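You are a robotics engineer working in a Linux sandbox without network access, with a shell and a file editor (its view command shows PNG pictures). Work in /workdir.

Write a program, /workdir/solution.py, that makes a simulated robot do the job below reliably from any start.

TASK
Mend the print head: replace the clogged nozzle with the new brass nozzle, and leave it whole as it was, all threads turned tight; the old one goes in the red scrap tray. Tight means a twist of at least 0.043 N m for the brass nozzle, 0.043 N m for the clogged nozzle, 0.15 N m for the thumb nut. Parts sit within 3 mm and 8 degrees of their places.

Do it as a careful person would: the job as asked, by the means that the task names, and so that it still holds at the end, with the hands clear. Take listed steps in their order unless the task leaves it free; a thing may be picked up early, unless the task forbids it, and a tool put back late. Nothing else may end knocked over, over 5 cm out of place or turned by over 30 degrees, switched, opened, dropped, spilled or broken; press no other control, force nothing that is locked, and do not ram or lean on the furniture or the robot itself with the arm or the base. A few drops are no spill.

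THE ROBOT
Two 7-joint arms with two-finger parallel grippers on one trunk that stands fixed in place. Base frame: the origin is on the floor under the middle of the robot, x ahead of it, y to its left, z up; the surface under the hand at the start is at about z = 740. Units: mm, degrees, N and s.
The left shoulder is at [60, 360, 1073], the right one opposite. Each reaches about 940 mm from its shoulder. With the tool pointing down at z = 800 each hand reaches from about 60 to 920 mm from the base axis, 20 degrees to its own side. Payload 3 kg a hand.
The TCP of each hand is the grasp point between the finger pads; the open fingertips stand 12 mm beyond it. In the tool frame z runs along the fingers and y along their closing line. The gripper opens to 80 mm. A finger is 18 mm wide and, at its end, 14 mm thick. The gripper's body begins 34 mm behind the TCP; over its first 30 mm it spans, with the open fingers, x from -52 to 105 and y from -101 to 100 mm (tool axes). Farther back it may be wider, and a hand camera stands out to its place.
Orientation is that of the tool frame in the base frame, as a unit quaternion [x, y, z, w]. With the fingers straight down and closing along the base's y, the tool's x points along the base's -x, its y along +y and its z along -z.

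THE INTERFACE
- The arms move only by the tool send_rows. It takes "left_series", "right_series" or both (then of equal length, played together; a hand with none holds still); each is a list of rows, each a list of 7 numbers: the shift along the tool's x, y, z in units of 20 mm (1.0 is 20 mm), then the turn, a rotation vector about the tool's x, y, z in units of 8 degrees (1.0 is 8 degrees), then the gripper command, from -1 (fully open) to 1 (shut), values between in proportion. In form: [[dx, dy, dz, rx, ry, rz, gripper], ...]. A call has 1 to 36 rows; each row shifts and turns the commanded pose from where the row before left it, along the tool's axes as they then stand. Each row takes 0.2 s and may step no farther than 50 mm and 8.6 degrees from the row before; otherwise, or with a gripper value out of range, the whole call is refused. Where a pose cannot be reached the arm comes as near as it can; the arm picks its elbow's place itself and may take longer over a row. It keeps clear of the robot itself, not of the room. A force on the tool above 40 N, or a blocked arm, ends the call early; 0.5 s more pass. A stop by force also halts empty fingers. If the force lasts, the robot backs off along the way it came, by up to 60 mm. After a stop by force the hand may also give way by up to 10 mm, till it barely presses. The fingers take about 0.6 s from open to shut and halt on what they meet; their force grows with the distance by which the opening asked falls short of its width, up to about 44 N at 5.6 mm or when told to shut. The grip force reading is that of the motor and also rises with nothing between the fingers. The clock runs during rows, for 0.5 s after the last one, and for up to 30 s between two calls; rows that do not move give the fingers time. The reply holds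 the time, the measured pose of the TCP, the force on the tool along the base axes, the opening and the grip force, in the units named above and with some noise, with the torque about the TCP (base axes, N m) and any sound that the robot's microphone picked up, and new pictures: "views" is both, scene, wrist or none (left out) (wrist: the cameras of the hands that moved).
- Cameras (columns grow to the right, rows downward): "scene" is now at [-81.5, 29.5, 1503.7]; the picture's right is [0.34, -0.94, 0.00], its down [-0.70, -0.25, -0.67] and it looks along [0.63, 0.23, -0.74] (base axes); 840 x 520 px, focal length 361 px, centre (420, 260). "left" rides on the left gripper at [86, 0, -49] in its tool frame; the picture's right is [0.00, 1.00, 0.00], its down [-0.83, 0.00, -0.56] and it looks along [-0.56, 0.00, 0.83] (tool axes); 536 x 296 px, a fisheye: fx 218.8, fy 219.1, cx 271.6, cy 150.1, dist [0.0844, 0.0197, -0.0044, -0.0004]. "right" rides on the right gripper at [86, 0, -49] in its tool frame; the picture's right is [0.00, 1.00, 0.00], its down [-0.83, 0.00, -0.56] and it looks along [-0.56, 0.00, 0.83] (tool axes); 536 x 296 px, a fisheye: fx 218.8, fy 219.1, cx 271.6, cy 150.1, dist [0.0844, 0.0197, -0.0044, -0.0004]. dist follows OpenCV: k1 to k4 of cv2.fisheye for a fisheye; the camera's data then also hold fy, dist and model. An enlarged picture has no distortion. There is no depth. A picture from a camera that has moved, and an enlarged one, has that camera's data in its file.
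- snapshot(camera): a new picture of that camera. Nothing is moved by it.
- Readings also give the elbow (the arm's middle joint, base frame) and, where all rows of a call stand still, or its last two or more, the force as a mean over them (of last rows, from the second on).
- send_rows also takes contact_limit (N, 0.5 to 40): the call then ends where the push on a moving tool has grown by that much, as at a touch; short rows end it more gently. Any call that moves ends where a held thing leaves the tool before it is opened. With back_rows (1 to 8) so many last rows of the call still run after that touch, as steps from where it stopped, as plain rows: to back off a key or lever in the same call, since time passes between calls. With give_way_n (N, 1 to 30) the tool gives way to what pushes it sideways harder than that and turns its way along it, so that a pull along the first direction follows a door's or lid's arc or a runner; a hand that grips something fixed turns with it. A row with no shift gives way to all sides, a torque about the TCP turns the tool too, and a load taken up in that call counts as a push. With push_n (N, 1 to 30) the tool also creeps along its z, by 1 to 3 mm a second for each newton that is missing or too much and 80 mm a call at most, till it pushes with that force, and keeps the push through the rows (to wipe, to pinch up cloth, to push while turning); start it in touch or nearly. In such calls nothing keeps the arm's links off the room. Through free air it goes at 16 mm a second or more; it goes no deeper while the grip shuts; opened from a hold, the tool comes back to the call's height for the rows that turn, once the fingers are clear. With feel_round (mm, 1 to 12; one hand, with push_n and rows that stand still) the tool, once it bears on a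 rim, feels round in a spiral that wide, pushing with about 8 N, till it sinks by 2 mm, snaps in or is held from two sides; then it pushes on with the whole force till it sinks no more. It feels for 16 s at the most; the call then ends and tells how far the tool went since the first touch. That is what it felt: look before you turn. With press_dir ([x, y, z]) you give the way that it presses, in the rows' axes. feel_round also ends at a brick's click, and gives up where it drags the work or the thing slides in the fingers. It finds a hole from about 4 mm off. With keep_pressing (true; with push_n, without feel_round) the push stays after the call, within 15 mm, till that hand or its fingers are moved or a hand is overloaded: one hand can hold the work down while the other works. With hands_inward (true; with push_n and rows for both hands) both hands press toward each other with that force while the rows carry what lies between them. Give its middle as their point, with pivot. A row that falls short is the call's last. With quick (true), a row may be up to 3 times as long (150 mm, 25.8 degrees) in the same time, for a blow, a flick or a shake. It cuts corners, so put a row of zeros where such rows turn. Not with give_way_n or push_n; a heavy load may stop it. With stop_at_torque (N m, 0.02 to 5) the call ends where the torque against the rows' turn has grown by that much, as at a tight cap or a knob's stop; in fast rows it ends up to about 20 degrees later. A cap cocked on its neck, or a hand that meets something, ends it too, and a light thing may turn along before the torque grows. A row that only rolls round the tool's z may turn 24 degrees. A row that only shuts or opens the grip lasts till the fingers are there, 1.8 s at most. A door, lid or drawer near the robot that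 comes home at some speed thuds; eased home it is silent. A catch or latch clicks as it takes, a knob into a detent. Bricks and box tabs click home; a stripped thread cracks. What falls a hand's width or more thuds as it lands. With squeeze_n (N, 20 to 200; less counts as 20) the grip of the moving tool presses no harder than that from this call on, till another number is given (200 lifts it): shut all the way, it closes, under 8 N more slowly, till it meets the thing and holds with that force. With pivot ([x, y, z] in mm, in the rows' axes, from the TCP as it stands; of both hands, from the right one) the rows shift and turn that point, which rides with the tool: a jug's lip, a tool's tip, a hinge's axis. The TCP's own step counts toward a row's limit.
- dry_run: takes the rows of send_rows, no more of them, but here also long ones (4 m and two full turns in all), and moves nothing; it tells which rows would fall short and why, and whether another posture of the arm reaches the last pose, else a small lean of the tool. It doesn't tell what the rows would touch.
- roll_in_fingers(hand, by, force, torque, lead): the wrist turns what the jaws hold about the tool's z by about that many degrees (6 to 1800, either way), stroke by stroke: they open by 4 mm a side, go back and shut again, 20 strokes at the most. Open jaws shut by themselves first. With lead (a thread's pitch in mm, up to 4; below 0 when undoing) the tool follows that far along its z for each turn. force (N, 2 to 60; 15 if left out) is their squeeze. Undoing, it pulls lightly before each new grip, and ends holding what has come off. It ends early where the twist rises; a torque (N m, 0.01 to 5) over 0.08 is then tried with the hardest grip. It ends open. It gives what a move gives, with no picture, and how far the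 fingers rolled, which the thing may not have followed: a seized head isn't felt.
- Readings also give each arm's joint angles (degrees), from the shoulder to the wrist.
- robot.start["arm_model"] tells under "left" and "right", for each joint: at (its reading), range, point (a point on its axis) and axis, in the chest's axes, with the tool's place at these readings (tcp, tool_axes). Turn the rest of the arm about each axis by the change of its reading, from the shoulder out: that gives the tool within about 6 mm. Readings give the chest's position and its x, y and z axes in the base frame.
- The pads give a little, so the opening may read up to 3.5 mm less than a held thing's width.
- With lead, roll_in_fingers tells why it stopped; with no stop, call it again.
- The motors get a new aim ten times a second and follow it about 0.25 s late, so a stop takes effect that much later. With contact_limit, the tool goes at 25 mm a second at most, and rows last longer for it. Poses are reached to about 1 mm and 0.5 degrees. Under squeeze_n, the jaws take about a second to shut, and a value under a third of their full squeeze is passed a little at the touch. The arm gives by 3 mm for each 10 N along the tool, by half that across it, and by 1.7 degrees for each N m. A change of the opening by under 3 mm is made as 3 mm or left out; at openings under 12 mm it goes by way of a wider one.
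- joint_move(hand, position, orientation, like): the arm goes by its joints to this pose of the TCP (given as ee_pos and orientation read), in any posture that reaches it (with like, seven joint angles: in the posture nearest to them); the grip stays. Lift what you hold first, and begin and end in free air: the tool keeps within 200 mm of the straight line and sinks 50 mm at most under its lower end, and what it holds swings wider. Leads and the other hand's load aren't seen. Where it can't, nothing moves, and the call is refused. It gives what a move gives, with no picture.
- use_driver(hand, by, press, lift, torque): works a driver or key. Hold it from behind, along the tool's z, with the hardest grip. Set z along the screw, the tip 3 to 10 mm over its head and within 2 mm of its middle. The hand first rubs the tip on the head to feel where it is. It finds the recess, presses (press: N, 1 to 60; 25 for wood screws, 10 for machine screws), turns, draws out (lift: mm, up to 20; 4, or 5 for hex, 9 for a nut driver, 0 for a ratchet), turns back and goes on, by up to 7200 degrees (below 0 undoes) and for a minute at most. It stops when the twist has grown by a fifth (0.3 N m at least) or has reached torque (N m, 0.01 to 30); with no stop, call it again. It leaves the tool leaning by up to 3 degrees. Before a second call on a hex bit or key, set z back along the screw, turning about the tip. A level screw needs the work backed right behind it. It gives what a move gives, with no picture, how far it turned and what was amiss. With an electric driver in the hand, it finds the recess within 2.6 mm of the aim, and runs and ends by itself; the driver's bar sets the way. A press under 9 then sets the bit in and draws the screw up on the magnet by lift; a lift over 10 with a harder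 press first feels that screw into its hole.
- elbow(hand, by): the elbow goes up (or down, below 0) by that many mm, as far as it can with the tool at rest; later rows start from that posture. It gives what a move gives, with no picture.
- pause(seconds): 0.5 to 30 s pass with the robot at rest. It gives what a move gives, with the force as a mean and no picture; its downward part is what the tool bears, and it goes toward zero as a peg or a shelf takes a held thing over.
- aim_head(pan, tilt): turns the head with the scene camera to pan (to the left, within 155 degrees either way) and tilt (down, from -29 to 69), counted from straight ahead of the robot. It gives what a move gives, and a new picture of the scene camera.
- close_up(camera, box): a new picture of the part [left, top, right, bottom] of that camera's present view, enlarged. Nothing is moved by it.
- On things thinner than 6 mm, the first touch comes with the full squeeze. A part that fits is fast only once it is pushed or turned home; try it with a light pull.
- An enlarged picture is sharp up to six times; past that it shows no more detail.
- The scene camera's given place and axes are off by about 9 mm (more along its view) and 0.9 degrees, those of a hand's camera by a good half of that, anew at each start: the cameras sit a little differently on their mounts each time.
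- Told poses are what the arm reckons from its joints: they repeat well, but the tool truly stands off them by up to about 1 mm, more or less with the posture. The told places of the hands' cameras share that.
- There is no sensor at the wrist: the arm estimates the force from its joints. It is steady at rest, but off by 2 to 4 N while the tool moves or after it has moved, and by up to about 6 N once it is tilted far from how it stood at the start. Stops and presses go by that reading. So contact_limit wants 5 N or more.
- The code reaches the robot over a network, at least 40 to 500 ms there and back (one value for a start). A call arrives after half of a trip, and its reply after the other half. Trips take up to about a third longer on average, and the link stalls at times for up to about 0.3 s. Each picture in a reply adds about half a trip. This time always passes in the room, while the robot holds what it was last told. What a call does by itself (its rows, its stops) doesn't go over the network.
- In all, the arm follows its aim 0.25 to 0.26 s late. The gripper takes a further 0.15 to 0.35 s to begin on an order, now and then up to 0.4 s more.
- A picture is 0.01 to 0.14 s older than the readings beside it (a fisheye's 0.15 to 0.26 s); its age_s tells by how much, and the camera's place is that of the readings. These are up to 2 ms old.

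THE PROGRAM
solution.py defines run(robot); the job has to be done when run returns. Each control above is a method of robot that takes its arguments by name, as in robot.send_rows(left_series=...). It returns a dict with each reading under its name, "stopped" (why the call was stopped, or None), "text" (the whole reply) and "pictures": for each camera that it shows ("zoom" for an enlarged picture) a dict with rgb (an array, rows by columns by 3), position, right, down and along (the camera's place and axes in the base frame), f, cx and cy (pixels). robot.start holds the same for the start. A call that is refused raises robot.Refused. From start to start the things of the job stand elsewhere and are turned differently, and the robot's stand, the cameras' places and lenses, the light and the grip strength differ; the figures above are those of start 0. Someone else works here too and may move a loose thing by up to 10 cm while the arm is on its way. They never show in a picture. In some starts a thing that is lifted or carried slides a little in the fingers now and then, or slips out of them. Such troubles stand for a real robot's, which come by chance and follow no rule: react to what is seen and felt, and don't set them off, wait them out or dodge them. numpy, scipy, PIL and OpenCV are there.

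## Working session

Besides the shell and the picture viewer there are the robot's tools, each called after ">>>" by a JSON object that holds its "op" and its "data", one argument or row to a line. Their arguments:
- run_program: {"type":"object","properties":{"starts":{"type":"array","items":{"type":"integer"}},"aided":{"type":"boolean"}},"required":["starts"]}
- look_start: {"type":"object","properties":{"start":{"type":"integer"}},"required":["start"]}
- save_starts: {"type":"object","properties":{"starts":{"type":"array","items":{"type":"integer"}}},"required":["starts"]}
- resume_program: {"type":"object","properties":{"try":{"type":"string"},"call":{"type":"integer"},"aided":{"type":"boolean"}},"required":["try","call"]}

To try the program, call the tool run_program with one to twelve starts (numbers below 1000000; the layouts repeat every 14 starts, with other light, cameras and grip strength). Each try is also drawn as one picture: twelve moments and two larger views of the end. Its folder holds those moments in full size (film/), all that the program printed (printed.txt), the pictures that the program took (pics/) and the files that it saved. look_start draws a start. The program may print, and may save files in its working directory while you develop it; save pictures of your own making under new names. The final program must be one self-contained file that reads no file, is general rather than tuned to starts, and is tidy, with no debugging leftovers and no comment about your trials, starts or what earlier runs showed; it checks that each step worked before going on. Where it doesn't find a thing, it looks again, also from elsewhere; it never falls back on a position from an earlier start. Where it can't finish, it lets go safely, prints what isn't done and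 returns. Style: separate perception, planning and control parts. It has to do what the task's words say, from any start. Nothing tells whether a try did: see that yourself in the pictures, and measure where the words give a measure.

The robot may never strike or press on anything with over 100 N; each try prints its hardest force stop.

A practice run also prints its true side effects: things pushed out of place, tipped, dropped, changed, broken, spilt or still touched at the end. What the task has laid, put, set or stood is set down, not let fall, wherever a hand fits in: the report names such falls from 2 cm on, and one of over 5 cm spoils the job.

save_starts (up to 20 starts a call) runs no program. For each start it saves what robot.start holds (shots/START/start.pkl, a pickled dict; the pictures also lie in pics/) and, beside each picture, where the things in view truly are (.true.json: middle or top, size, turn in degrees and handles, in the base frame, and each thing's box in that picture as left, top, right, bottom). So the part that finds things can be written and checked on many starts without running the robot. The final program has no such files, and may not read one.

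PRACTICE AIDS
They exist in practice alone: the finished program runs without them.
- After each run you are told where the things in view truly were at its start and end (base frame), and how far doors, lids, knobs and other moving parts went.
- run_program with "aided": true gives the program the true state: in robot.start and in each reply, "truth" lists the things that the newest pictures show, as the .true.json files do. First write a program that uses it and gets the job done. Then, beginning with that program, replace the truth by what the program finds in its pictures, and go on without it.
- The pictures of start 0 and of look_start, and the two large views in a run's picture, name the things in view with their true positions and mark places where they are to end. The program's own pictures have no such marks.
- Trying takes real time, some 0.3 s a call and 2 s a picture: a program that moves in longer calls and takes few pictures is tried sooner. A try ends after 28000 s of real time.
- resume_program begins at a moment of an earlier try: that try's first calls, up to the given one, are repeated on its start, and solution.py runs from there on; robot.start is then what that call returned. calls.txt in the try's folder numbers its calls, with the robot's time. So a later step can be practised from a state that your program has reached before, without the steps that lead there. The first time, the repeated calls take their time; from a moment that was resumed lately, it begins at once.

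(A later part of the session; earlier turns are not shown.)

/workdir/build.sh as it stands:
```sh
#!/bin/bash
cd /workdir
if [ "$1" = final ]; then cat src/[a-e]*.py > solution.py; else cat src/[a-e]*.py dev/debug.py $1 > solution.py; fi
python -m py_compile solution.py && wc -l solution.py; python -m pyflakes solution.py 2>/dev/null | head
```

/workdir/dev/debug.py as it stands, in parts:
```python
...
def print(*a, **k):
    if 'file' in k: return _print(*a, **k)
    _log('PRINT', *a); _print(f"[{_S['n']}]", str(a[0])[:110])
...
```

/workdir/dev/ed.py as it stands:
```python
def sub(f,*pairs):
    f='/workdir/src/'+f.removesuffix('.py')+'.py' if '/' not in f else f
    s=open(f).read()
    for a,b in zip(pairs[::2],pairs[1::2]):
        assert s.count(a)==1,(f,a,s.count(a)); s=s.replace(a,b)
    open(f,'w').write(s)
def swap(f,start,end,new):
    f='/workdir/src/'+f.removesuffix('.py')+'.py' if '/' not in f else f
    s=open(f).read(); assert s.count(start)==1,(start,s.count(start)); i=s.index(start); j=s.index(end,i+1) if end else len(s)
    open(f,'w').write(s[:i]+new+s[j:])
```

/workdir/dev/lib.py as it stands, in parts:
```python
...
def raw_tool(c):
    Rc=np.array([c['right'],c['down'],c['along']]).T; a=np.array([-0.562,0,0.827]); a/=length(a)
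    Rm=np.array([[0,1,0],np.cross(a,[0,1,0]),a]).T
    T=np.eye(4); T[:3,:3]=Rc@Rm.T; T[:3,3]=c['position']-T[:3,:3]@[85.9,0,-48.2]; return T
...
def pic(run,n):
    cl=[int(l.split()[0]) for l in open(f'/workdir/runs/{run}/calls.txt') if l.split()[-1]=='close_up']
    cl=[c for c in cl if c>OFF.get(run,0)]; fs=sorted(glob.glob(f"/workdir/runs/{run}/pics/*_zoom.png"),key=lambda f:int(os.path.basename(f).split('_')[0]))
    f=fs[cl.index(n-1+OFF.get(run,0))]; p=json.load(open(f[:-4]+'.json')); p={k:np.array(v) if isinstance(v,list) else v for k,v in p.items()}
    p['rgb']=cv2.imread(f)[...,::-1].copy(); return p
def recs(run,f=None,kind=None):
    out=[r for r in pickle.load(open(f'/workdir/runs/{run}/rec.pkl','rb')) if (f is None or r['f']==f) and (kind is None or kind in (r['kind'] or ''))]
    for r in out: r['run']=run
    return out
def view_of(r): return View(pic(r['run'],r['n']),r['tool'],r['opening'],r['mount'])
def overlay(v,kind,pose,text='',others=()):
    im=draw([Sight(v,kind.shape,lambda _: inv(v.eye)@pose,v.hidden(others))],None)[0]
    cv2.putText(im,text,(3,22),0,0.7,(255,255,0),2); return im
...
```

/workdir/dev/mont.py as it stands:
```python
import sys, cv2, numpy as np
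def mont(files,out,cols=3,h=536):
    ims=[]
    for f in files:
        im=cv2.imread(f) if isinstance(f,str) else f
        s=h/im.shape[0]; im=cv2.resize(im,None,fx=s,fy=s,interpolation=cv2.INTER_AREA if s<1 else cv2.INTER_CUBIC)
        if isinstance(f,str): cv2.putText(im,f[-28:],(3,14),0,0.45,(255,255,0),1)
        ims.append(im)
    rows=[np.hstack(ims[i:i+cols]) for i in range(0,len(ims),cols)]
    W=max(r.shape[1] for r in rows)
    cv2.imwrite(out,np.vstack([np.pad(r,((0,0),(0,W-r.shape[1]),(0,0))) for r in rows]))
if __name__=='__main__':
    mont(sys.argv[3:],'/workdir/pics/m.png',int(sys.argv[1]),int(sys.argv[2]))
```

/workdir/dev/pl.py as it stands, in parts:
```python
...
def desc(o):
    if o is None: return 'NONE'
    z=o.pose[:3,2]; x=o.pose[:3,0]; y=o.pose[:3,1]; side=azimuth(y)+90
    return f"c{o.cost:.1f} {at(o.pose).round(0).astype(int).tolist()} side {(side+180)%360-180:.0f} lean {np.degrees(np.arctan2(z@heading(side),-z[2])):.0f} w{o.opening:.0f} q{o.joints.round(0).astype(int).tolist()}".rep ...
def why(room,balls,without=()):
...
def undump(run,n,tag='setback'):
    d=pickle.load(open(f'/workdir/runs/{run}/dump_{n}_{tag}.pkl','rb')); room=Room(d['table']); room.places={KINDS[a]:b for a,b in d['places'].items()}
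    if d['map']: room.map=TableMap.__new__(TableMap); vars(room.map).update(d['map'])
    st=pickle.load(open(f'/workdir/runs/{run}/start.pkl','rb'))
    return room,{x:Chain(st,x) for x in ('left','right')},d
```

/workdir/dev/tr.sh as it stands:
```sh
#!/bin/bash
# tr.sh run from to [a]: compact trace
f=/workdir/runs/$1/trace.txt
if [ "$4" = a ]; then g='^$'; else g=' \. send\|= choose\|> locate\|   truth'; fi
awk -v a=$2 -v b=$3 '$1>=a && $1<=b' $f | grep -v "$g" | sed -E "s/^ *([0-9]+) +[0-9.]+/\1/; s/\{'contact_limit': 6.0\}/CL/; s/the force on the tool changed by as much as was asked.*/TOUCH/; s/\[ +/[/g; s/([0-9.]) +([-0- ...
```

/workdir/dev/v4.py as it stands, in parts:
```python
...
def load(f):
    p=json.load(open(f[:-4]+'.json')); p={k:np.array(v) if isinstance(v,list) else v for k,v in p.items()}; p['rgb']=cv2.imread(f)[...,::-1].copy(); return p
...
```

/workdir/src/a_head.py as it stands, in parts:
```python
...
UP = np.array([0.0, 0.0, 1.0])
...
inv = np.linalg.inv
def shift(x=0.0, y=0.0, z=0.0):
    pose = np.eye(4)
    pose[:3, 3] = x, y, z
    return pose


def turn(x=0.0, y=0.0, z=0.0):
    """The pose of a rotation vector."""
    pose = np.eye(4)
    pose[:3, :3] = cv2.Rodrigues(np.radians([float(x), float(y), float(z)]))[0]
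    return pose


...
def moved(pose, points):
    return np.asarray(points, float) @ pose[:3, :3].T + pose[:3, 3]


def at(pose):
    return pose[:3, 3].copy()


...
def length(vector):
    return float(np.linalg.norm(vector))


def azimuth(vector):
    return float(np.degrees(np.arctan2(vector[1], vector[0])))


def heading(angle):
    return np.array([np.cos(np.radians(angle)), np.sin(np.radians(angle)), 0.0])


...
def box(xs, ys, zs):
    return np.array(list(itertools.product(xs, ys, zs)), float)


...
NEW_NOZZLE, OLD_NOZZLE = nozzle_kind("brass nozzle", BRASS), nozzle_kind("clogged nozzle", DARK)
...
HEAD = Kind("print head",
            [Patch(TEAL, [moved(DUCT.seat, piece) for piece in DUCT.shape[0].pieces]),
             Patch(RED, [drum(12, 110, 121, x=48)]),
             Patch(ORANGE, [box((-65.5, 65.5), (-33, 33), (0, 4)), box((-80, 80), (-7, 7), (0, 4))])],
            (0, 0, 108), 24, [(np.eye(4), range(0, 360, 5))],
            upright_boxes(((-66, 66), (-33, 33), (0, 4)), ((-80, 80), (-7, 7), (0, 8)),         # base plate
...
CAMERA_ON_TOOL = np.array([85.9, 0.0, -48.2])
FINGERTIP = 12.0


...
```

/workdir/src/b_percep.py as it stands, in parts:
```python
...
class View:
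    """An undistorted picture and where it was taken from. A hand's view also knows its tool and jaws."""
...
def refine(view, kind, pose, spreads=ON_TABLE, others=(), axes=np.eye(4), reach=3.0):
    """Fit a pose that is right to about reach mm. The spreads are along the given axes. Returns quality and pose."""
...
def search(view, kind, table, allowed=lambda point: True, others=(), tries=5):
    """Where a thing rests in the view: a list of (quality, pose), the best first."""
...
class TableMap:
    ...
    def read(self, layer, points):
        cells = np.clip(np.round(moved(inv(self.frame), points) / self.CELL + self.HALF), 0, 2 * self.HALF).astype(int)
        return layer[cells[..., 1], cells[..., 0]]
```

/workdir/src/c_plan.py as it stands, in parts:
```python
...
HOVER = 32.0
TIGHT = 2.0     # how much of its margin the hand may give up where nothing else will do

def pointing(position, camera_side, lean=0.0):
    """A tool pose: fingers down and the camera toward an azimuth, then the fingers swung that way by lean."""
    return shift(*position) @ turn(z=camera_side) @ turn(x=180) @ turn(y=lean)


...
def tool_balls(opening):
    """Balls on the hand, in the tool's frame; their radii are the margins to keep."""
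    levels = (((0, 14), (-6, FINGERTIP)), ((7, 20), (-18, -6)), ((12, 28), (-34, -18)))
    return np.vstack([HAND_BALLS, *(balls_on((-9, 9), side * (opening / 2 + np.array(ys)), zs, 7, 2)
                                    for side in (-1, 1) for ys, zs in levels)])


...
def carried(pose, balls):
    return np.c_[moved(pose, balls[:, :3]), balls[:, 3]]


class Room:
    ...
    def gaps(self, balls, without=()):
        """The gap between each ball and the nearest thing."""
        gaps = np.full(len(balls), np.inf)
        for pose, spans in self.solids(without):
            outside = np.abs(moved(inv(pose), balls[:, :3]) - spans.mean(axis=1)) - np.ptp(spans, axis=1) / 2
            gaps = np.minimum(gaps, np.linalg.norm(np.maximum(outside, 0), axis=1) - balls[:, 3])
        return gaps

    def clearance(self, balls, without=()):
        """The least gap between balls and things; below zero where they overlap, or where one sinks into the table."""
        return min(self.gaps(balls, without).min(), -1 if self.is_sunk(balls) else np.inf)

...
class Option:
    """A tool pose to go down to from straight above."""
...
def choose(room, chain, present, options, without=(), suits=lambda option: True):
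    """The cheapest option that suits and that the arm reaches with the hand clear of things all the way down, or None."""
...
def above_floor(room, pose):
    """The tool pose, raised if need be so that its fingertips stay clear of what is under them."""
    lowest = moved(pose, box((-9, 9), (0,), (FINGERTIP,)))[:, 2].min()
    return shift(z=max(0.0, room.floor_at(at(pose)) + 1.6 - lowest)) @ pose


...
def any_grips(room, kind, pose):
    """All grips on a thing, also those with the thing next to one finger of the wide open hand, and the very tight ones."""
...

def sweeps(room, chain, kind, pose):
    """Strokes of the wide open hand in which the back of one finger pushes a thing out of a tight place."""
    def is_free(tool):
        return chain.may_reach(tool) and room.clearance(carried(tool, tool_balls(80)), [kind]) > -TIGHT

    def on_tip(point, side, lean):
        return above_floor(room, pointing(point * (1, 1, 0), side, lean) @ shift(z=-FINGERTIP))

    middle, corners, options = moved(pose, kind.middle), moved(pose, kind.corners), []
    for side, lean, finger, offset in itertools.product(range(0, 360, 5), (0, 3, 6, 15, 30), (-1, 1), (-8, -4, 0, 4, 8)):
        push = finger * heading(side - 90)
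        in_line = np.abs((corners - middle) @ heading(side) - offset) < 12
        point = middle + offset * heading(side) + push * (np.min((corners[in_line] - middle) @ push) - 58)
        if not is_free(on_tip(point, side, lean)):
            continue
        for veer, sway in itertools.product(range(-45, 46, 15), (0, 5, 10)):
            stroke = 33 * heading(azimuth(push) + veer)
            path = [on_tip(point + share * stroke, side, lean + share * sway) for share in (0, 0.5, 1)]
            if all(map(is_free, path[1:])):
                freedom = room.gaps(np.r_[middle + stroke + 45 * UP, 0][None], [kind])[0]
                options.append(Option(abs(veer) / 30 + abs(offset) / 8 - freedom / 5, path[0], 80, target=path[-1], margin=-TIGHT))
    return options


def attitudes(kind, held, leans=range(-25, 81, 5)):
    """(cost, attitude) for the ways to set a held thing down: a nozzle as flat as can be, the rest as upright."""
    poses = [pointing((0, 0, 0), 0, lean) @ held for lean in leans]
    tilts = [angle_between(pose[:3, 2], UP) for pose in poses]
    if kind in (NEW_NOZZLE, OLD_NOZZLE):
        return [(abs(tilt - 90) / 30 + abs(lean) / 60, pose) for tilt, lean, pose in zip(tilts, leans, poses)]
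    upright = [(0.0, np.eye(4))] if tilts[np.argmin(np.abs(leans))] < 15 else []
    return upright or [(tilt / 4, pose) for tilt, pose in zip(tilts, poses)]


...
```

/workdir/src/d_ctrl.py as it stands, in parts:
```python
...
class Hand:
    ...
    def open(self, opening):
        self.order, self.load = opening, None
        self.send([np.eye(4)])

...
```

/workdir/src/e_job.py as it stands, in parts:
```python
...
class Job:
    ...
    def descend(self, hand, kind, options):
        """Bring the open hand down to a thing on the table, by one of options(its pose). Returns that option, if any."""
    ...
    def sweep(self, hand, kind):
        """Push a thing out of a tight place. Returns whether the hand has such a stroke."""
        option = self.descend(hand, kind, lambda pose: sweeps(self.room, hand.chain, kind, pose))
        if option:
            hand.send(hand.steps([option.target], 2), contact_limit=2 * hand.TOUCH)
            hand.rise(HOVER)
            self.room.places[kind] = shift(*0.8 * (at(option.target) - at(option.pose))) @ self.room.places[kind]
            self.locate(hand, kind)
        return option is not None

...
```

```bash
cd /workdir && W=200 dev/tr.sh 025_start9 0 22 | head -40; grep -n close_up runs/025_start9/calls.txt | tail -8; ls runs/025_start9/pics | head -20; cat dev/l9f.py | cut -c1-220
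```

```text
0 > find brass
5  = on_seat pic6 brass [729.8 49.7 820.1]z[0 0 100]y90 -> (21.65 0.01)
5  > scan left brass [729.8 49.7 795.1] 1.50
7   = search pic8 brass 740.08 <lambda> .. 2 -> ((1.00 [767.4 0.2 746.6]z[72 69 0]y46) (1.00 [767.5 0.1 746.6]z[72 69 0]y46) (0.03 [788.6 44.1 746.6]z[-9 -100 0]y-91))
7  = scan  -> True
7 > put_on brass
7  > pick left brass mounting_grips
7   > descend left brass .
7  = pick  -> False
7  > pick_anyhow brass (left right)
7   > pick left brass any_grips
7    > descend left brass .
7   = pick  -> False
7   > pick right brass any_grips
7    > descend right brass .
7   = pick  -> False
7   > sweep left brass
7    > descend left brass <lambda>
13        located [764.1 0.7 746.6]z[78 63 0]y158 truth [780.0, 12.0, 746.0] -47.0 90
13   = sweep  -> False
13   > sweep right brass
13    > descend right brass <lambda>
13   = sweep  -> False
13  ! pick_anyhow Setback('no hand can get at the brass nozzle')
13 ! put_on Setback('no hand can get at the brass nozzle')
13 PRINT Setback: no hand can get at the brass nozzle
13 > back_off
14 > put_on brass
14  > find brass
20   = on_seat pic21 brass [729.8 49.7 820.1]z[0 0 100]y90 -> (21.99 0.01)
20   > scan left brass [729.8 49.7 795.1] 1.50
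22    = search pic23 brass 740.08 <lambda> .. 2 -> ((1.00 [767.6 0.2 746.6]z[72 69 0]y45) (1.00 [767.7 0. 746.6]z[72 70 0]y44) (0.04 [787.5 44. 746.6]z[-4 -100 0]y-94))
22   = scan  -> True
22  > pick left brass mounting_grips
22   > descend left brass .
22  = pick  -> False
22  > pick_anyhow brass (left right)
22   > pick left brass any_grips
22    > descend left brass .
22   = pick  -> False
288:288 779.4 s close_up
289:289 779.7 s close_up
290:290 779.9 s close_up
294:294 807.3 s close_up
299:299 828.6 s close_up
300:300 828.9 s close_up
301:301 829.1 s close_up
306:306 856.8 s close_up
257_zoom.json
257_zoom.png
262_zoom.json
262_zoom.png
263_zoom.json
263_zoom.png
264_zoom.json
264_zoom.png
271_zoom.json
271_zoom.png
278_zoom.json
278_zoom.png
279_zoom.json
279_zoom.png
280_zoom.json
280_zoom.png
289_zoom.json
289_zoom.png
294_zoom.json
294_zoom.png
exec(open('/workdir/dev/pl.py').read())
for n in (224,230,242):
  room,ch,d=undump('024_start9',n); H=room.places[HEAD]; N=room.places.get(NEW_NOZZLE)
  if N is None: N=recs('024_start9','search','brass'); N=[r for r in N if r['n']<=n+1 and r['res'] and r['res'][0][0]>.4][-1]['res'][0][1]
  print(moved(inv(H)@N,NEW_NOZZLE.middle),azimuth(N[:3,2]))
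  for nm,c in ch.items():
    t=time.time(); O=sweeps(room,c,NEW_NOZZLE,N); print(nm,len(O),round(time.time()-t,1))
    for o in sorted(O,key=lambda o:o.cost)[:4]: print('  ',desc(replace(o,joints=np.zeros(0))),desc(replace(o,pose=o.target,joints=np.zeros(0))),(inv(H)[:3,:3]@(at(o.target)-at(o.pose)))[:2])
    print(' ->',desc(choose(room,c,d['hands'][nm]['joints'],O,[NEW_NOZZLE])))
for dx,dy,dyaw in [(-14,-15,0),(-20,-22,0),(-27,-29,0),(-25,0,0),(-27,-13,0),(-27,-13,30),(-27,-13,-30),(-30,-5,0)]:
  D=H[:3,:3]@[dx,dy,0]; m=moved(N,(0,0,24.5)); G=shift(*m+D)@turn(z=dyaw)@shift(*-m)@N
  print(dx,dy,dyaw,desc(choose(room,ch['right'],d['hands']['right']['joints'],any_grips(room,NEW_NOZZLE,G),[NEW_NOZZLE])))
```

```bash
cd /workdir && sed -i 's/cl=\[c for c in cl if c>OFF.get(run,0)\]/cl=[c for c in cl if c>=OFF.get(run,0)]/' dev/lib.py && cat > dev/h4.py <<'E'
exec(open('/workdir/dev/lib.py').read())
R=recs('025_start9','locate'); print([r['n'] for r in R])
r=R[0]; v=view_of(r); k=NEW_NOZZLE; prior=r['arg'][0]
print(r['mount'], at(r['tool']))
ims=[overlay(v,k,prior,'prior'),overlay(v,k,r['res'],'res')]
for reach in (2,4,6):
    q,p=refine(v,k,prior,reach=reach); print(q,at(p),azimuth(p[:3,2]))
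print(search(v,k,740.08,tries=2)[:2])
mont(ims,'/workdir/pics/m.png',2,700)
E
python dev/h4.py
```

```text
[]Traceback (most recent call last):
  File "/workdir/dev/h4.py", line 3, in <module>
    r=R[0]; v=view_of(r); k=NEW_NOZZLE; prior=r['arg'][0]
      ~^^^
IndexError: list index out of range
```

View /workdir/pics/m.png

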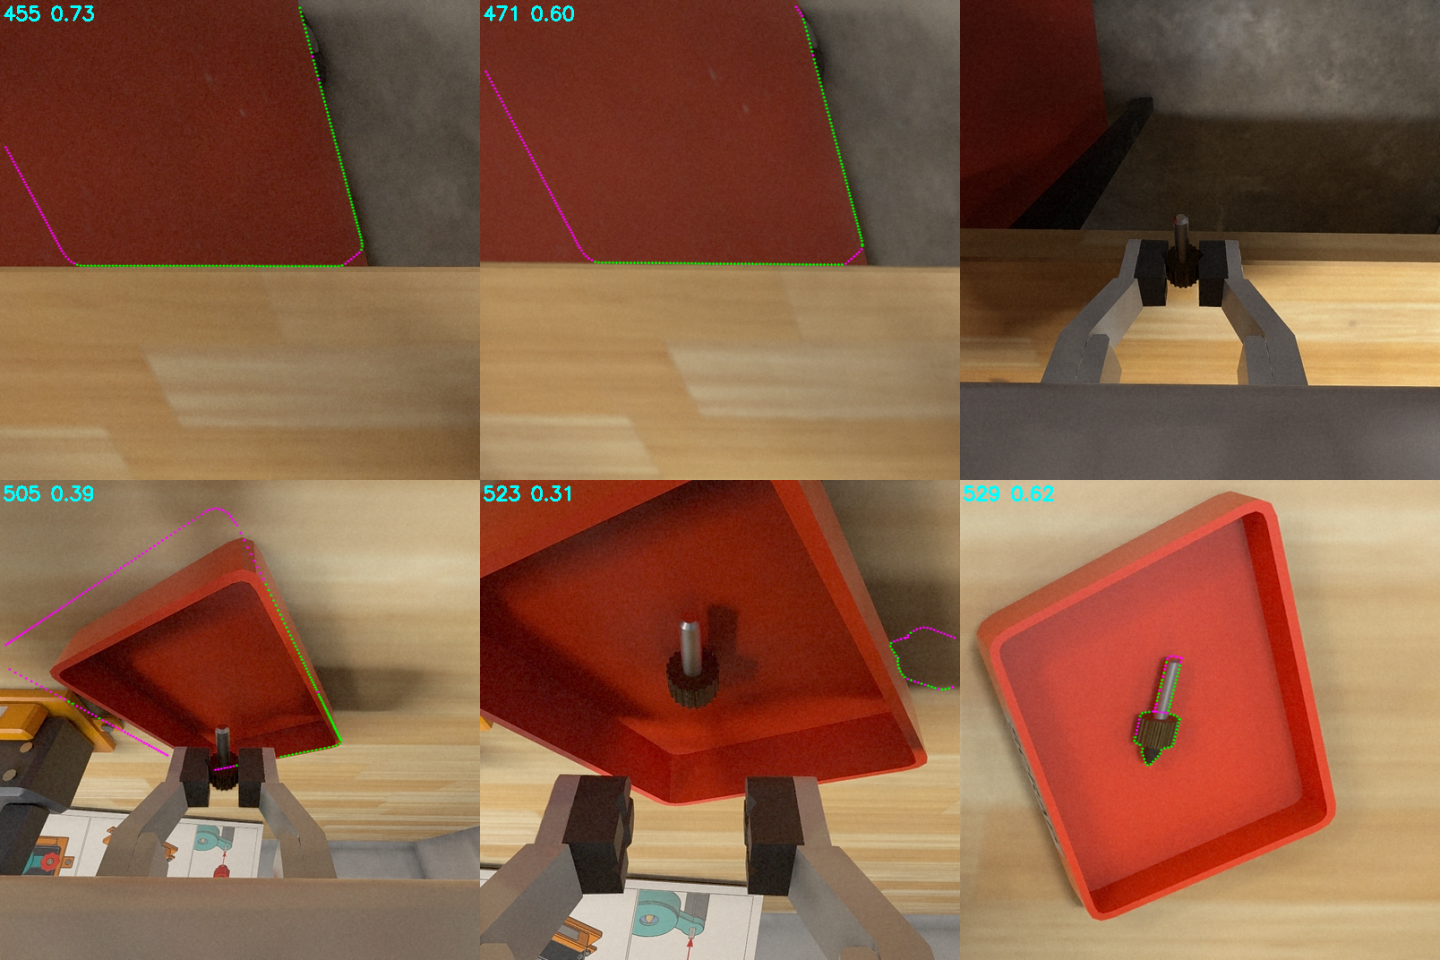

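```bash
cd /workdir && cat > dev/h4.py <<'E'
exec(open('/workdir/dev/lib.py').read())
k=NEW_NOZZLE; r=recs('025_start9','search')[0]; prior=r['res'][0][1]; print(r['mount'])
p=pic('025_start9',14); v=View(p,raw_tool(json.load(open('/workdir/runs/025_start9/pics/271_zoom.json'))) if 0 else None)
line=[l for l in open('/workdir/runs/025_start9/trace.txt') if l.split()[0]=='12'][0]; print(line)
import re
x=list(map(float,re.findall(r'-?\d+\.?\d*',line[line.index('['):])[:5])); tool=pointing(x[:3],x[3],x[4])
v=View(p,tool,80,r['mount'])
ims=[overlay(v,k,prior,'prior')]
for reach in (2,4,6):
    q,p=refine(v,k,prior,reach=reach); print(q,at(p),azimuth(p[:3,2]))
ims.append(overlay(v,k,p,'res'))
mont(ims,'/workdir/pics/m.png',2,600)
E
python dev/h4.py
```

```text
[ 2.52 -3.1  -5.54  0.18 -0.06 -0.22]
  12  609.1     . send l 2  [809.   82.1 786.5] s-15 l6 w 80.0 F [ 0.1 -0.4  1.3]  

0.7526881720430108 [766.13  -1.13 746.56] 43.77646928060799
0.7608695652173914 [766.11  -1.12 746.56] 43.745502286875194
0.7608695652173914 [766.13  -1.13 746.57] 43.78452795498057
```

View /workdir/pics/m.png

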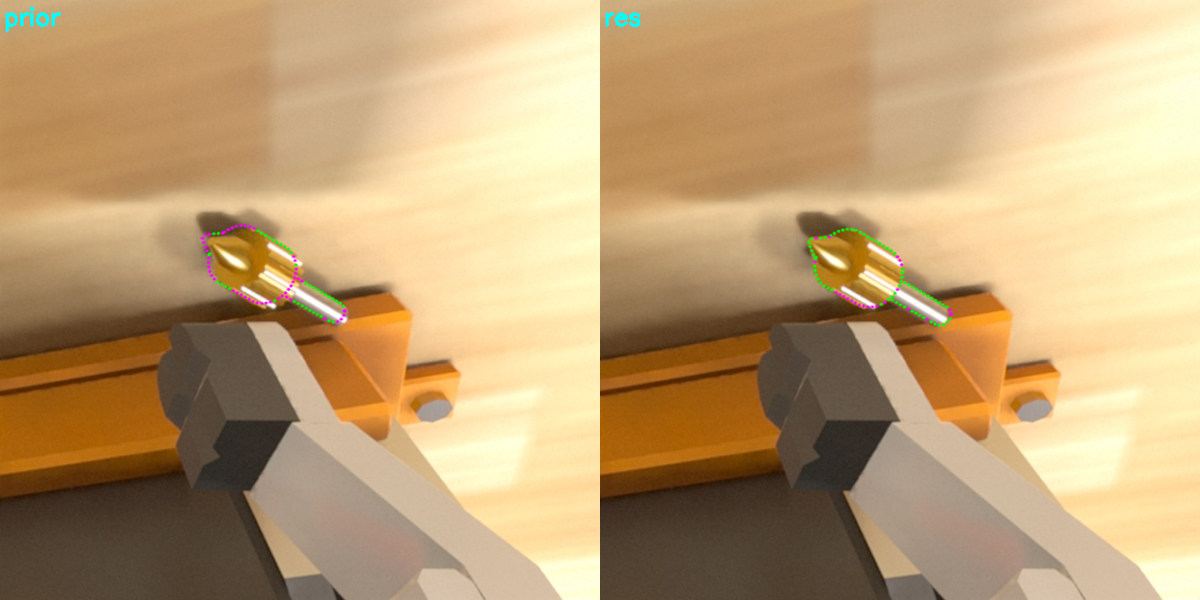

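```bash
cd /workdir && cat > /tmp/e2.py <<'E'
exec(open('/workdir/dev/ed.py').read())
sub('e_job', """        option = self.descend(hand, kind, lambda pose: sweeps(self.room, hand.chain, kind, pose))
""", """        pose = self.room.places[kind]
        strokes, middle = sweeps(self.room, hand.chain, kind, pose), moved(pose, kind.middle)
        option = self.descend(hand, kind, lambda seen: strokes if length(moved(seen, kind.middle) - middle) < 4 else [])
""")
E
python /tmp/e2.py && python dev/mkres.py 024_start9 dump_224_setback.pkl 'job.find(NEW_NOZZLE); job.insist(partial(job.put_on, NEW_NOZZLE))' && ./build.sh dev/res.py && echo '{"025_start9":224,"027_start9":224,"028_start9":224,"029_start9":224,"030_start9":224}' > dev/off.json
```

```text
1802 solution.py
```

>>> {"op": "resume_program", "data": {
  "try": "024_start9",
  "call": 224,
  "aided": true
}}

```text
start 9: the program ran to its end; ended at 1558 s after 788 calls; force stops 0; side effects: none; picture: runs/027_start9/film.png
truly, at the start (base frame, mm): fan duct middle [730.0, 53.0, 846.0], turned -90.0 degrees; brass nozzle middle [780.0, 12.0, 746.0], turned -47.0 degrees; thumb nut middle [730.0, 98.0, 852.0], turned -90.0 degrees; red scrap tray top [695.0, 276.0, 744.0], turned -83.0 degrees; red scrap tray middle [695.0, 276.0, 751.0], turned -83.0 degrees
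truly, at the end (base frame, mm): fan duct middle [648.0, 172.0, 748.0], turned -60.0 degrees; brass nozzle middle [782.0, -4.0, 746.0], turned -65.0 degrees; silicone sock middle [630.0, 29.0, 752.0], turned -60.0 degrees; thumb nut middle [631.0, 110.0, 748.0], turned 44.0 degrees; clogged nozzle middle [694.0, 284.0, 751.0], turned 120.0 degrees; red scrap tray top [695.0, 276.0, 744.0], turned -83.0 degrees; red scrap tray middle [695.0, 276.0, 751.0], turned -83.0 degrees; leaflet middle [1041.0, 64.0, 873.0], turned -93.0 degrees
[61] Setback: no hand can get at the brass nozzle
[249] Setback: the thing keeps changing its place
[392] Setback: the thing keeps changing its place
[528] Setback: the thing keeps changing its place
[656] Setback: the thing keeps changing its place
[788] Setback: the thing keeps changing its place
calls 788 time 1557.0 cpu 220
```

```bash
cd /workdir && W=200 dev/tr.sh 027_start9 7 135 | grep -v "descend\|= pick " | head -70
```

```text
7  = on_seat pic8 brass [729.8 49.7 820.1]z[0 0 100]y90 -> (8.37 0.00)
7  > scan left brass [729.8 49.7 795.1] 1.50
9   = search pic10 brass 740.08 <lambda> .. 2 -> ((0.00 [905.2 369.6 746.6]z[95 -30 0]y164) (0.00 [905.4 369.6 746.6]z[100 -5 0]y176) (0.00 [950.6 372.8 746.6]z[-89 -46 0]y46) (0.00 [949.4 381.5 746.6
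10   = search pic11 brass 740.08 <lambda> .. 2 -> ((1.00 [767.4 0.8 746.6]z[73 69 0]y-146) (1.00 [767.5 0.6 746.6]z[72 69 0]y52) (0.02 [808.6 22.6 746.6]z[-98 -19 0]y-98))
10  = scan  -> True
10 > put_on brass
10  > pick left brass mounting_grips
10  > pick_anyhow brass (left right)
10   > pick left brass any_grips
10   > pick right brass any_grips
10   > sweep left brass
15      = search pic16 brass 740.08  -> ((0.67 [764.2 0.9 746.6]z[78 63 0]y94) (0.62 [762.3 4. 746.6]z[86 51 0]y37) (0.42 [803.9 30. 746.6]z[-84 -55 0]y-150) (0.00 [801.9 42.6 746.6]z[78 63 0]y39))
15        located [764.1 0.8 746.6]z[78 63 0]y120 truth [780.0, 12.0, 746.0] -47.0 90
17     = lower left [809.5 82.5 754.6]z[10 -3 -99]y-15 2 -> -0.26
20     = search pic21 brass 740.08  -> ((0.85 [764.7 -4.3 746.6]z[81 58 0]y-144) (0.85 [764.8 -4.4 746.6]z[81 59 0]y-144) (0.41 [805.6 23. 746.6]z[-85 -52 0]y22) (0.00 [804.1 14.9 746.6]z[82 58 0]y47)
20       located [764.7 -4.3 746.6]z[81 58 0]y-144 truth [781.0, 7.0, 746.0] -53.0 90
20   = sweep  -> True
20   > pick left brass any_grips
20   > pick right brass any_grips
20   > sweep left brass
20   = sweep  -> False
20   > sweep right brass
20     > park left
21      . elbo l 0 {'by': 300} [825.3 54.4 787.7] s-15 l11 w 80.0 F [0.6 1.5 0.2] [15 72 15 48 -19 50 -166]
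27     > calibrate right
34      = calibrate_on_pads pic35 -> ([-3.9 -0.4 0.8 0.2 0. -0.1] 0.89)
40      = search pic41 brass 740.08  -> ((0.59 [765.5 -5.4 746.6]z[78 62 0]y-132) (0.58 [765.4 -5.4 746.6]z[78 62 0]y-129) (0.17 [708.9 15.8 746.6]z[-30 -95 0]y72) (0.10 [806.1 2.1 746.6]z[-95 30 0]y1
40        located [765.5 -5.4 746.6]z[78 62 0]y-136 truth [781.0, 7.0, 746.0] -53.0 90
42     = lower right [781.1 -56. 753.7]z[0 0 -100]y-10 2 -> 0.12
45     = search pic46 brass 740.08  -> ((0.80 [766.2 -5.4 746.6]z[78 63 0]y37) (0.52 [764.1 -1.1 746.6]z[89 46 0]y-150) (0.02 [788.3 37.6 746.6]z[-6 -100 0]y66))
45       located [766.2 -5.4 746.6]z[78 63 0]y37 truth [780.0, 7.0, 746.0] -52.0 90
45   = sweep  -> True
45   > pick left brass any_grips
45   > pick right brass any_grips
45   > sweep left brass
45   = sweep  -> False
45   > sweep right brass
51      = search pic52 brass 740.08  -> ((0.68 [765.8 -5.7 746.6]z[77 63 0]y33) (0.48 [763. -0.7 746.6]z[87 49 0]y-151) (0.11 [690.4 -32.9 746.6]z[32 95 0]y71) (0.09 [684.5 -19.7 746.6]z[90 43 0]y47))
51        located [765.8 -5.7 746.6]z[77 63 0]y36 truth [780.0, 7.0, 746.0] -52.0 90
57     = lower right [777.2 -55.1 754.1]z[5 -1 -100]y-10 2 -> 1.16
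61     = search pic62 brass 740.08  -> ((0.70 [768.4 -4.5 746.6]z[68 73 0]y-131) (0.52 [771.3 -7.1 746.6]z[60 80 0]y50) (0.39 [784.9 40.7 746.6]z[7 -100 0]y-32) (0.03 [732.4 122.9 746.6]z[91 -41 0]y11
61       located [768.4 -4.5 746.6]z[68 73 0]y-131 truth [781.0, 10.0, 746.0] -44.0 90
61   = sweep  -> True
61  ! pick_anyhow Setback('no hand can get at the brass nozzle')
61 ! put_on Setback('no hand can get at the brass nozzle')
61 PRINT Setback: no hand can get at the brass nozzle
61 > back_off
62 > put_on brass
62  > find brass
66   = on_seat pic67 brass [729.8 49.7 820.1]z[0 0 100]y90 -> (0.00 0.00)
66   > scan right brass [729.8 49.7 795.1] 1.50
68    = search pic69 brass 740.08 <lambda> .. 2 -> ((1.00 [767.8 -5.2 746.6]z[69 72 0]y-137) (0.04 [783.7 38.5 746.6]z[6 -100 0]y108) (0.00 [812.7 19.7 746.6]z[-97 -24 0]y90))
68   = scan  -> True
68  > pick left brass mounting_grips
68  > pick_anyhow brass (left right)
68   > pick left brass any_grips
68   > pick right brass any_grips
68   > sweep left brass
68     > park right
69      . elbo r 0 {'by': 300} [670. 49.9 1025.4] s-180 l0 w 80.0 F [-1.7 1.6 -2.9] [26 38 12 71 -7 72 37]
77      = search pic78 brass 740.08  -> ((0.67 [768.3 -4.2 746.6]z[68 73 0]y51) (0.67 [766.4 -2.1 746.6]z[75 67 0]y-139) (0.38 [805.3 27.3 746.6]z[-84 -54 0]y30) (0.00 [798.3 33.9 746.6]z[81 59 0]y37)
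77        located [766.4 -2.2 746.6]z[74 67 0]y-139 truth [781.0, 10.0, 746.0] -44.0 90
83     = lower left [814.9 75.7 754.6]z[10 -4 -99]y-20 2 -> 0.04
86     = search pic87 brass 740.08  -> ((0.31 [767.3 3.5 746.6]z[98 -21 0]y9) (0.10 [772.4 -1.8 746.6]z[100 -3 0]y112) (0.00 [817.3 -17.1 746.6]z[-80 60 0]y147) (0.00 [829.9 50.3 746.6]z[-55 -83 0]y-1
86     > find brass
93      = on_seat pic94 brass [729.8 49.7 820.1]z[0 0 100]y90 -> (21.75 0.01)
93      > scan left brass [729.8 49.7 795.1] 1.50
95       = search pic96 brass 740.08 <lambda> .. 2 -> ((0.00 [923.6 348. 746.6]z[91 42 0]y-157) (0.00 [949.5 380.3 746.6]z[-8 -100 0]y72) (0.00 [960.3 377. 746.6]z[-58 -82 0]y52) (0.00 [905.1 369.7 74
96       = search pic97 brass 740.08 <lambda> .. 2 -> ((0.00 [1079.8 464.8 746.6]z[-64 -77 0]y55) (0.00 [1087.7 440.9 746.6]z[-95 33 0]y-22) (0.00 [1056.8 427.5 746.6]z[38 93 0]y72) (0.00 [1080.2 459.
97       = search pic98 brass 740.08 <lambda> .. 2 -> ((0.00 [764.6 -309.2 746.6]z[-40 92 0]y108) (0.00 [777.5 -285.6 746.6]z[-95 30 0]y8) (0.00 [736.6 -260. 746.6]z[68 -74 0]y-77))
```

```bash
cd /workdir && cat dev/pl.py | cut -c1-200 | tail -12; cat > dev/l9h.py <<'E'
exec(open('/workdir/dev/pl.py').read())
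room,ch,d=undump('024_start9',224); H=room.places[HEAD]
N=shift(767.4,-0.6,746.6)@turn(z=43)@turn(y=90); room.places.pop(NEW_NOZZLE,None)
mid=moved(N,(0,0,24.5))
def slack(c,pose):
    s=moved(inv(pose),c.shoulder); return c.reach-np.hypot(length(s[:2])-length(c.wrist[:2]),s[2]-c.wrist[2])
print(ch['left'].reach, mid)
def scan(point,name):
    res=[]
    for side,lean,roll,finger in itertools.product(range(0,360,5),range(-15,46,3),(-8,-4,0,4),(-1,1)):
        T=pointing(point,side,lean)@turn(x=roll*finger)@shift(y=-finger*46,z=-12)
        if moved(T,(0,-finger*46,12))[2]<742: continue
        for nm,c in ch.items():
            s=slack(c,T)
            if s>0:
                b=carried(T,tool_balls(80)); res.append((round(room.gaps(b).min(),1),round(s),nm,side,lean,roll,finger,at(T).round().tolist()))
    res.sort(reverse=True); print(name)
    for nm in ch:
        for r in [r for r in res if r[2]==nm][:2]: print('  ',r)
scan(mid+(0,0,6.5),'press head')
scan(mid+(3,0,6.5),'press head+3')
scan(moved(N,(0,0,12))+(0,0,2.2),'press shank')
for dx in (0,4,8): scan(np.r_[mid[:2]+(dx,19),744],f'beyond {dx}')
scan(np.r_[mid[:2]+(-10,11),744],f'flank')
E
time python dev/l9h.py
```

```text
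    for kind,pose in room.places.items():
        if kind in without: continue
        for k,(frame,*spans) in enumerate(kind.solids):
            spans=np.array(spans,float); o=np.abs(moved(inv(pose@frame),balls[:,:3])-spans.mean(1))-np.ptp(spans,axis=1)/2
            g=np.linalg.norm(np.maximum(o,0),axis=1)-balls[:,3]; i=g.argmin()
            if g[i]<0: out.append((kind.name,k,round(float(g[i]),1),i))
    return out
def undump(run,n,tag='setback'):
    d=pickle.load(open(f'/workdir/runs/{run}/dump_{n}_{tag}.pkl','rb')); room=Room(d['table']); room.places={KINDS[a]:b for a,b in d['places'].items()}
    if d['map']: room.map=TableMap.__new__(TableMap); vars(room.map).update(d['map'])
    st=pickle.load(open(f'/workdir/runs/{run}/start.pkl','rb'))
    return room,{x:Chain(st,x) for x in ('left','right')},d
713.0823382999323 [785.32  16.11 746.6 ]
press head
   (np.float64(-5.6), 4, 'left', 340, 3, -4, 1, [801.0, 60.0, 762.0])
   (np.float64(-6.0), 55, 'left', 350, 18, 4, 1, [789.0, 61.0, 768.0])
   (np.float64(-3.2), 7, 'right', 185, -3, -4, 1, [789.0, -30.0, 762.0])
   (np.float64(-3.2), 7, 'right', 5, 3, -4, -1, [789.0, -30.0, 762.0])
press head+3
   (np.float64(-2.6), 2, 'left', 340, 3, -4, 1, [804.0, 60.0, 762.0])
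   (np.float64(-3.5), 2, 'left', 340, 3, 0, 1, [803.0, 60.0, 765.0])
   (np.float64(-3.2), 4, 'right', 185, -3, -4, 1, [792.0, -30.0, 762.0])
   (np.float64(-3.2), 4, 'right', 5, 3, -4, -1, [792.0, -30.0, 762.0])
press shank
   (np.float64(-6.0), 45, 'left', 325, 18, 4, 1, [798.0, 47.0, 763.0])
   (np.float64(-6.0), 44, 'left', 335, 15, 4, 1, [792.0, 50.0, 763.0])
   (np.float64(-1.4), 4, 'right', 170, 6, -4, 1, [769.0, -39.0, 758.0])
   (np.float64(-3.1), 0, 'right', 120, 45, 0, 1, [741.0, -23.0, 757.0])
beyond 0
   (np.float64(-3.5), 1, 'left', 355, -3, 0, 1, [790.0, 81.0, 756.0])
   (np.float64(-4.0), 5, 'left', 350, 0, 4, 1, [793.0, 79.0, 759.0])
   (np.float64(-6.0), 43, 'right', 95, 45, 0, 1, [740.0, 23.0, 752.0])
   (np.float64(-6.0), 33, 'right', 100, 45, 0, 1, [741.0, 19.0, 752.0])
beyond 4
   (np.float64(-0.5), 0, 'left', 345, 0, 0, 1, [801.0, 80.0, 756.0])
   (np.float64(-1.3), 4, 'left', 350, 0, 0, 1, [797.0, 80.0, 756.0])
   (np.float64(-6.0), 39, 'right', 95, 45, 0, 1, [744.0, 23.0, 752.0])
   (np.float64(-6.0), 29, 'right', 100, 45, 0, 1, [745.0, 19.0, 752.0])
beyond 8
   (np.float64(2.7), 0, 'left', 350, 0, 0, 1, [801.0, 80.0, 756.0])
   (np.float64(-0.0), 4, 'left', 355, 0, 0, 1, [797.0, 81.0, 756.0])
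   (np.float64(-6.0), 35, 'right', 95, 45, 0, 1, [748.0, 23.0, 752.0])
   (np.float64(-6.0), 28, 'right', 40, 30, 0, -1, [818.0, -4.0, 754.0])
flank
   (np.float64(-6.0), 39, 'left', 345, 9, 4, 1, [785.0, 71.0, 759.0])
   (np.float64(-6.0), 38, 'left', 5, 6, 4, 1, [770.0, 72.0, 759.0])
   (np.float64(-6.0), 71, 'right', 85, 45, 0, 1, [729.0, 23.0, 752.0])
   (np.float64(-6.0), 70, 'right', 80, 45, 4, 1, [729.0, 24.0, 755.0])
real	1m23.756s
user	1m23.773s
sys	0m0.071s
```

```bash
cd /workdir && cat > dev/l9i.py <<'E'
exec(open('/workdir/dev/pl.py').read())
room,ch,d=undump('024_start9',224); H=room.places[HEAD]
N=shift(767.4,-0.6,746.6)@turn(z=43)@turn(y=90); room.places.pop(NEW_NOZZLE,None)
for k in list(room.places):
    if k is not HEAD: del room.places[k]
mid=moved(N,(0,0,24.5)); C=moved(N,NEW_NOZZLE.corners); c=ch['right']
def slack(c,pose):
    s=moved(inv(pose),c.shoulder); return c.reach-np.hypot(length(s[:2])-length(c.wrist[:2]),s[2]-c.wrist[2])
S=HEAD.solids; B=tool_balls(80)
for name,sol in (('all',S),('no wire',S[:7]+S[8:])):
  HEAD.solids=sol
  for off in (0,4,8):
    res=[]
    for side,lean,roll in itertools.product(range(-20,50,5),np.arange(0,12,1.),(0,2,4)):
        T=pointing(mid*(1,1,0)+(0,0,753.7),side,lean)
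        u=heading(side+90); x=heading(side)
        inl=np.abs((C-mid)@x-off)<11
        T=shift(*(off*x+u*(((C[inl]-mid)@u).max()+2.5-40)))@T
        f=np.sign(T[:3,1]@u); T=T@shift(y=f*40)@turn(x=roll*f)@shift(y=-f*40); T=shift(z=741.6-moved(T,box((-6,6),(-48,48),(12,)))[:,2].min())@T
        s=slack(c,T)
        if s>-4: res.append((round(float(room.gaps(carried(T,B)).min()),1),round(s),side,float(lean),roll,at(T).round().tolist(),why(room,carried(T,B)) if 0 else ''))
    res.sort(reverse=True); print(name,off,res[:2])
r=[r for r in recs('024_start9','search','brass') if r['n']>150][:1]
ims=[]
for f in ('262','264'):
    ims.append(cv2.imread(f'/workdir/runs/025_start9/pics/{f}_zoom.png'))
mont(ims,'/workdir/pics/m.png',2,600)
E
time python dev/l9i.py; ls runs/027_start9/pics | grep -c zoom
```

```text
all 0 [(-6.0, 16, 10, 11.0, 0, [790.0, -13.0, 755.0], ''), (-6.0, 15, 10, 11.0, 2, [790.0, -13.0, 756.0], '')]
all 4 [(-6.0, 14, 5, 11.0, 0, [792.0, -13.0, 755.0], ''), (-6.0, 12, 10, 11.0, 0, [794.0, -12.0, 755.0], '')]
all 8 [(-6.0, 11, 0, 11.0, 0, [793.0, -12.0, 755.0], ''), (-6.0, 10, 5, 11.0, 0, [796.0, -12.0, 755.0], '')]
no wire 0 [(-6.0, 16, 10, 11.0, 0, [790.0, -13.0, 755.0], ''), (-6.0, 15, 10, 11.0, 2, [790.0, -13.0, 756.0], '')]
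no wire 4 [(-6.0, 14, 5, 11.0, 0, [792.0, -13.0, 755.0], ''), (-6.0, 12, 10, 11.0, 0, [794.0, -12.0, 755.0], '')]
no wire 8 [(-6.0, 11, 0, 11.0, 0, [793.0, -12.0, 755.0], ''), (-6.0, 10, 5, 11.0, 0, [796.0, -12.0, 755.0], '')]
904
real	0m1.960s
user	0m2.022s
sys	0m0.066s
```

View /workdir/pics/m.png

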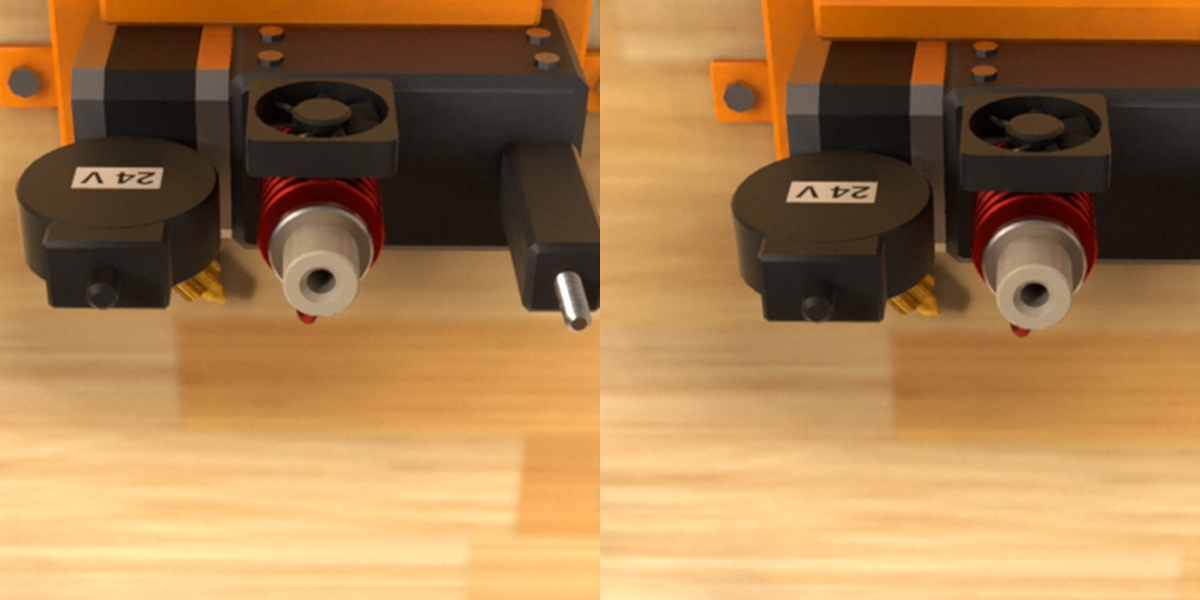

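```bash
cd /workdir && cat > /tmp/e3.py <<'E'
exec(open('/workdir/dev/ed.py').read())
sub('c_plan', "TIGHT = 2.0 ", "TIGHT = 4.0 ")
swap('c_plan', 'def sweeps(', 'def attitudes(', '''def sweeps(room, chain, kind, pose):
    """Strokes of the wide open hand in which the back of one finger pushes a thing out of a tight place."""
    def tool_at(point, side):
        tools = (above_floor(room, pointing(point * (1, 1, 0), side, lean) @ shift(z=-FINGERTIP)) for lean in range(0, 31, 2))
        tool = next(filter(chain.may_reach, tools), None)
        return None if tool is None or room.clearance(carried(tool, tool_balls(80)), [kind]) < -TIGHT else tool

    middle, options = moved(pose, kind.middle), []
    corners = moved(pose, kind.corners) - middle
    for side, finger, offset, veer in itertools.product(range(0, 360, 5), (-1, 1), (-6, -3, 0, 3, 6), (-20, -10, 0, 10, 20)):
        facing, across = finger * heading(side - 90), heading(side)
        course = heading(azimuth(facing) + veer)
        back = 3 - np.min(corners[np.abs(corners @ across - offset) < 12] @ facing)
        start = middle + offset * across - back * course - (40 + FINGER_THICKNESS) * facing
        path = list(itertools.takewhile(lambda tool: tool is not None, (tool_at(start + way * course, side) for way in range(0, 46, 3))))
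        if len(path) > 6:
            freedom = room.gaps(np.r_[middle + at(path[-1]) - at(path[0]) + 45 * UP, 0][None], [kind])[0]
            options.append(Option(abs(offset) / 8 - len(path) / 2 - freedom / 10, path[0], 80, target=path[-1], margin=-TIGHT))
    return options


''')
sub('a_head', "FINGERTIP = 12.0\n", "FINGERTIP, FINGER_THICKNESS = 12.0, 14.0\n")
E
python /tmp/e3.py; cat > dev/l9f.py <<'E'
exec(open('/workdir/dev/pl.py').read())
room,ch,d=undump('024_start9',224); H=room.places[HEAD]
for x,y,a in ((767.4,-0.6,43),(766.4,-1.6,43),(768.4,0.4,43),(764.1,0.8,39)):
  N=shift(x,y,746.6)@turn(z=a)@turn(y=90); room.places[NEW_NOZZLE]=N
  print(moved(inv(H)@N,NEW_NOZZLE.middle),azimuth(N[:3,2]))
  for nm,c in ch.items():
    t=time.time(); O=sweeps(room,c,NEW_NOZZLE,N); o=choose(room,c,d['hands'][nm]['joints'],O,[NEW_NOZZLE])
    print(' ',nm,len(O),round(time.time()-t,1),desc(o),*((desc(replace(o,pose=o.target,joints=np.zeros(0))),(inv(H)[:3,:3]@(at(o.target)-at(o.pose)))[:2]) if o else ()))
N=shift(767.4,-0.6,746.6)@turn(z=43)@turn(y=90)
for dx,dy,dyaw in [(-14,-3,0),(-18,-5,0),(-18,-5,-30),(-22,-8,0),(-22,-8,-40),(-25,0,0),(-20,-22,0),(-27,-29,0),(-27,-13,0)]:
  D=H[:3,:3]@[dx,dy,0]; m=moved(N,(0,0,24.5)); G=shift(*m+D)@turn(z=dyaw)@shift(*-m)@N
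  print(dx,dy,dyaw,desc(choose(room,ch['right'],d['hands']['right']['joints'],any_grips(room,NEW_NOZZLE,G),[NEW_NOZZLE])))
E
python dev/l9f.py
```

```text
[-33.72 -55.4    6.52] 43.0
  left 4 6.5 c-4.7 [803,81,754] side -15 lean 2 w80 q[19,69,2,51,-3,58,-173] c-4.7 [805,57,754] side -15 lean 4 w80 q[] [-23.8   -1.64]
  right 2 6.4 c-5.3 [773,-60,754] side -10 lean -0 w80 q[22,64,2,60,-2,56,-146] c-5.3 [773,-42,754] side -10 lean -0 w80 q[] [18.   -0.04]
[-34.72 -54.4    6.52] 43.0
  left 2 6.2 c-2.6 [814,77,755] side -20 lean 6 w80 q[19,69,3,52,-3,53,-178] c-2.6 [806,61,754] side -20 lean 4 w80 q[] [-15.71   8.64]
  right 2 6.2 c-5.3 [772,-61,754] side -10 lean -0 w80 q[22,64,2,60,-2,56,-146] c-5.3 [772,-43,754] side -10 lean -0 w80 q[] [18.   -0.04]
[-32.73 -56.41   6.52] 43.0
  left 4 6.7 c-4.7 [804,82,754] side -15 lean 2 w80 q[19,69,2,50,-3,59,-173] c-4.7 [806,58,754] side -15 lean 4 w80 q[] [-23.8   -1.64]
  right 1 6.5 c-4.0 [784,-58,754] side -5 lean -0 w80 q[22,68,2,52,-2,60,-152] c-4.0 [780,-41,754] side -5 lean -0 w80 q[] [17.4   4.62]
[-33.61 -53.23   6.52] 39.0
  left 0 6.3 NONE
  right 0 6.1 NONE
-14 -3 0 c21.2 [789,-1,756] side 93 lean 50 w47 q[15,71,7,54,54,55,71]
-18 -5 0 c20.8 [791,-5,757] side 93 lean 45 w47 q[15,71,6,54,48,54,75]
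-18 -5 -30 c18.3 [785,-6,757] side 93 lean 45 w51 q[15,69,7,57,49,53,74]
-22 -8 0 c20.0 [793,-9,756] side 88 lean 50 w45 q[14,69,9,59,55,50,71]
-22 -8 -40 c17.0 [788,-9,757] side 93 lean 40 w51 q[16,69,6,56,43,52,78]
-25 0 0 c18.9 [785,-12,756] side 83 lean 50 w43 q[15,65,7,67,62,44,69]
-20 -22 0 c21.4 [807,-7,756] side 88 lean 50 w45 q[15,74,7,51,54,53,74]
-27 -29 0 NONE
-27 -13 0 c10.8 [798,-14,757] side 88 lean 45 w38 q[15,69,7,57,50,50,76]
```

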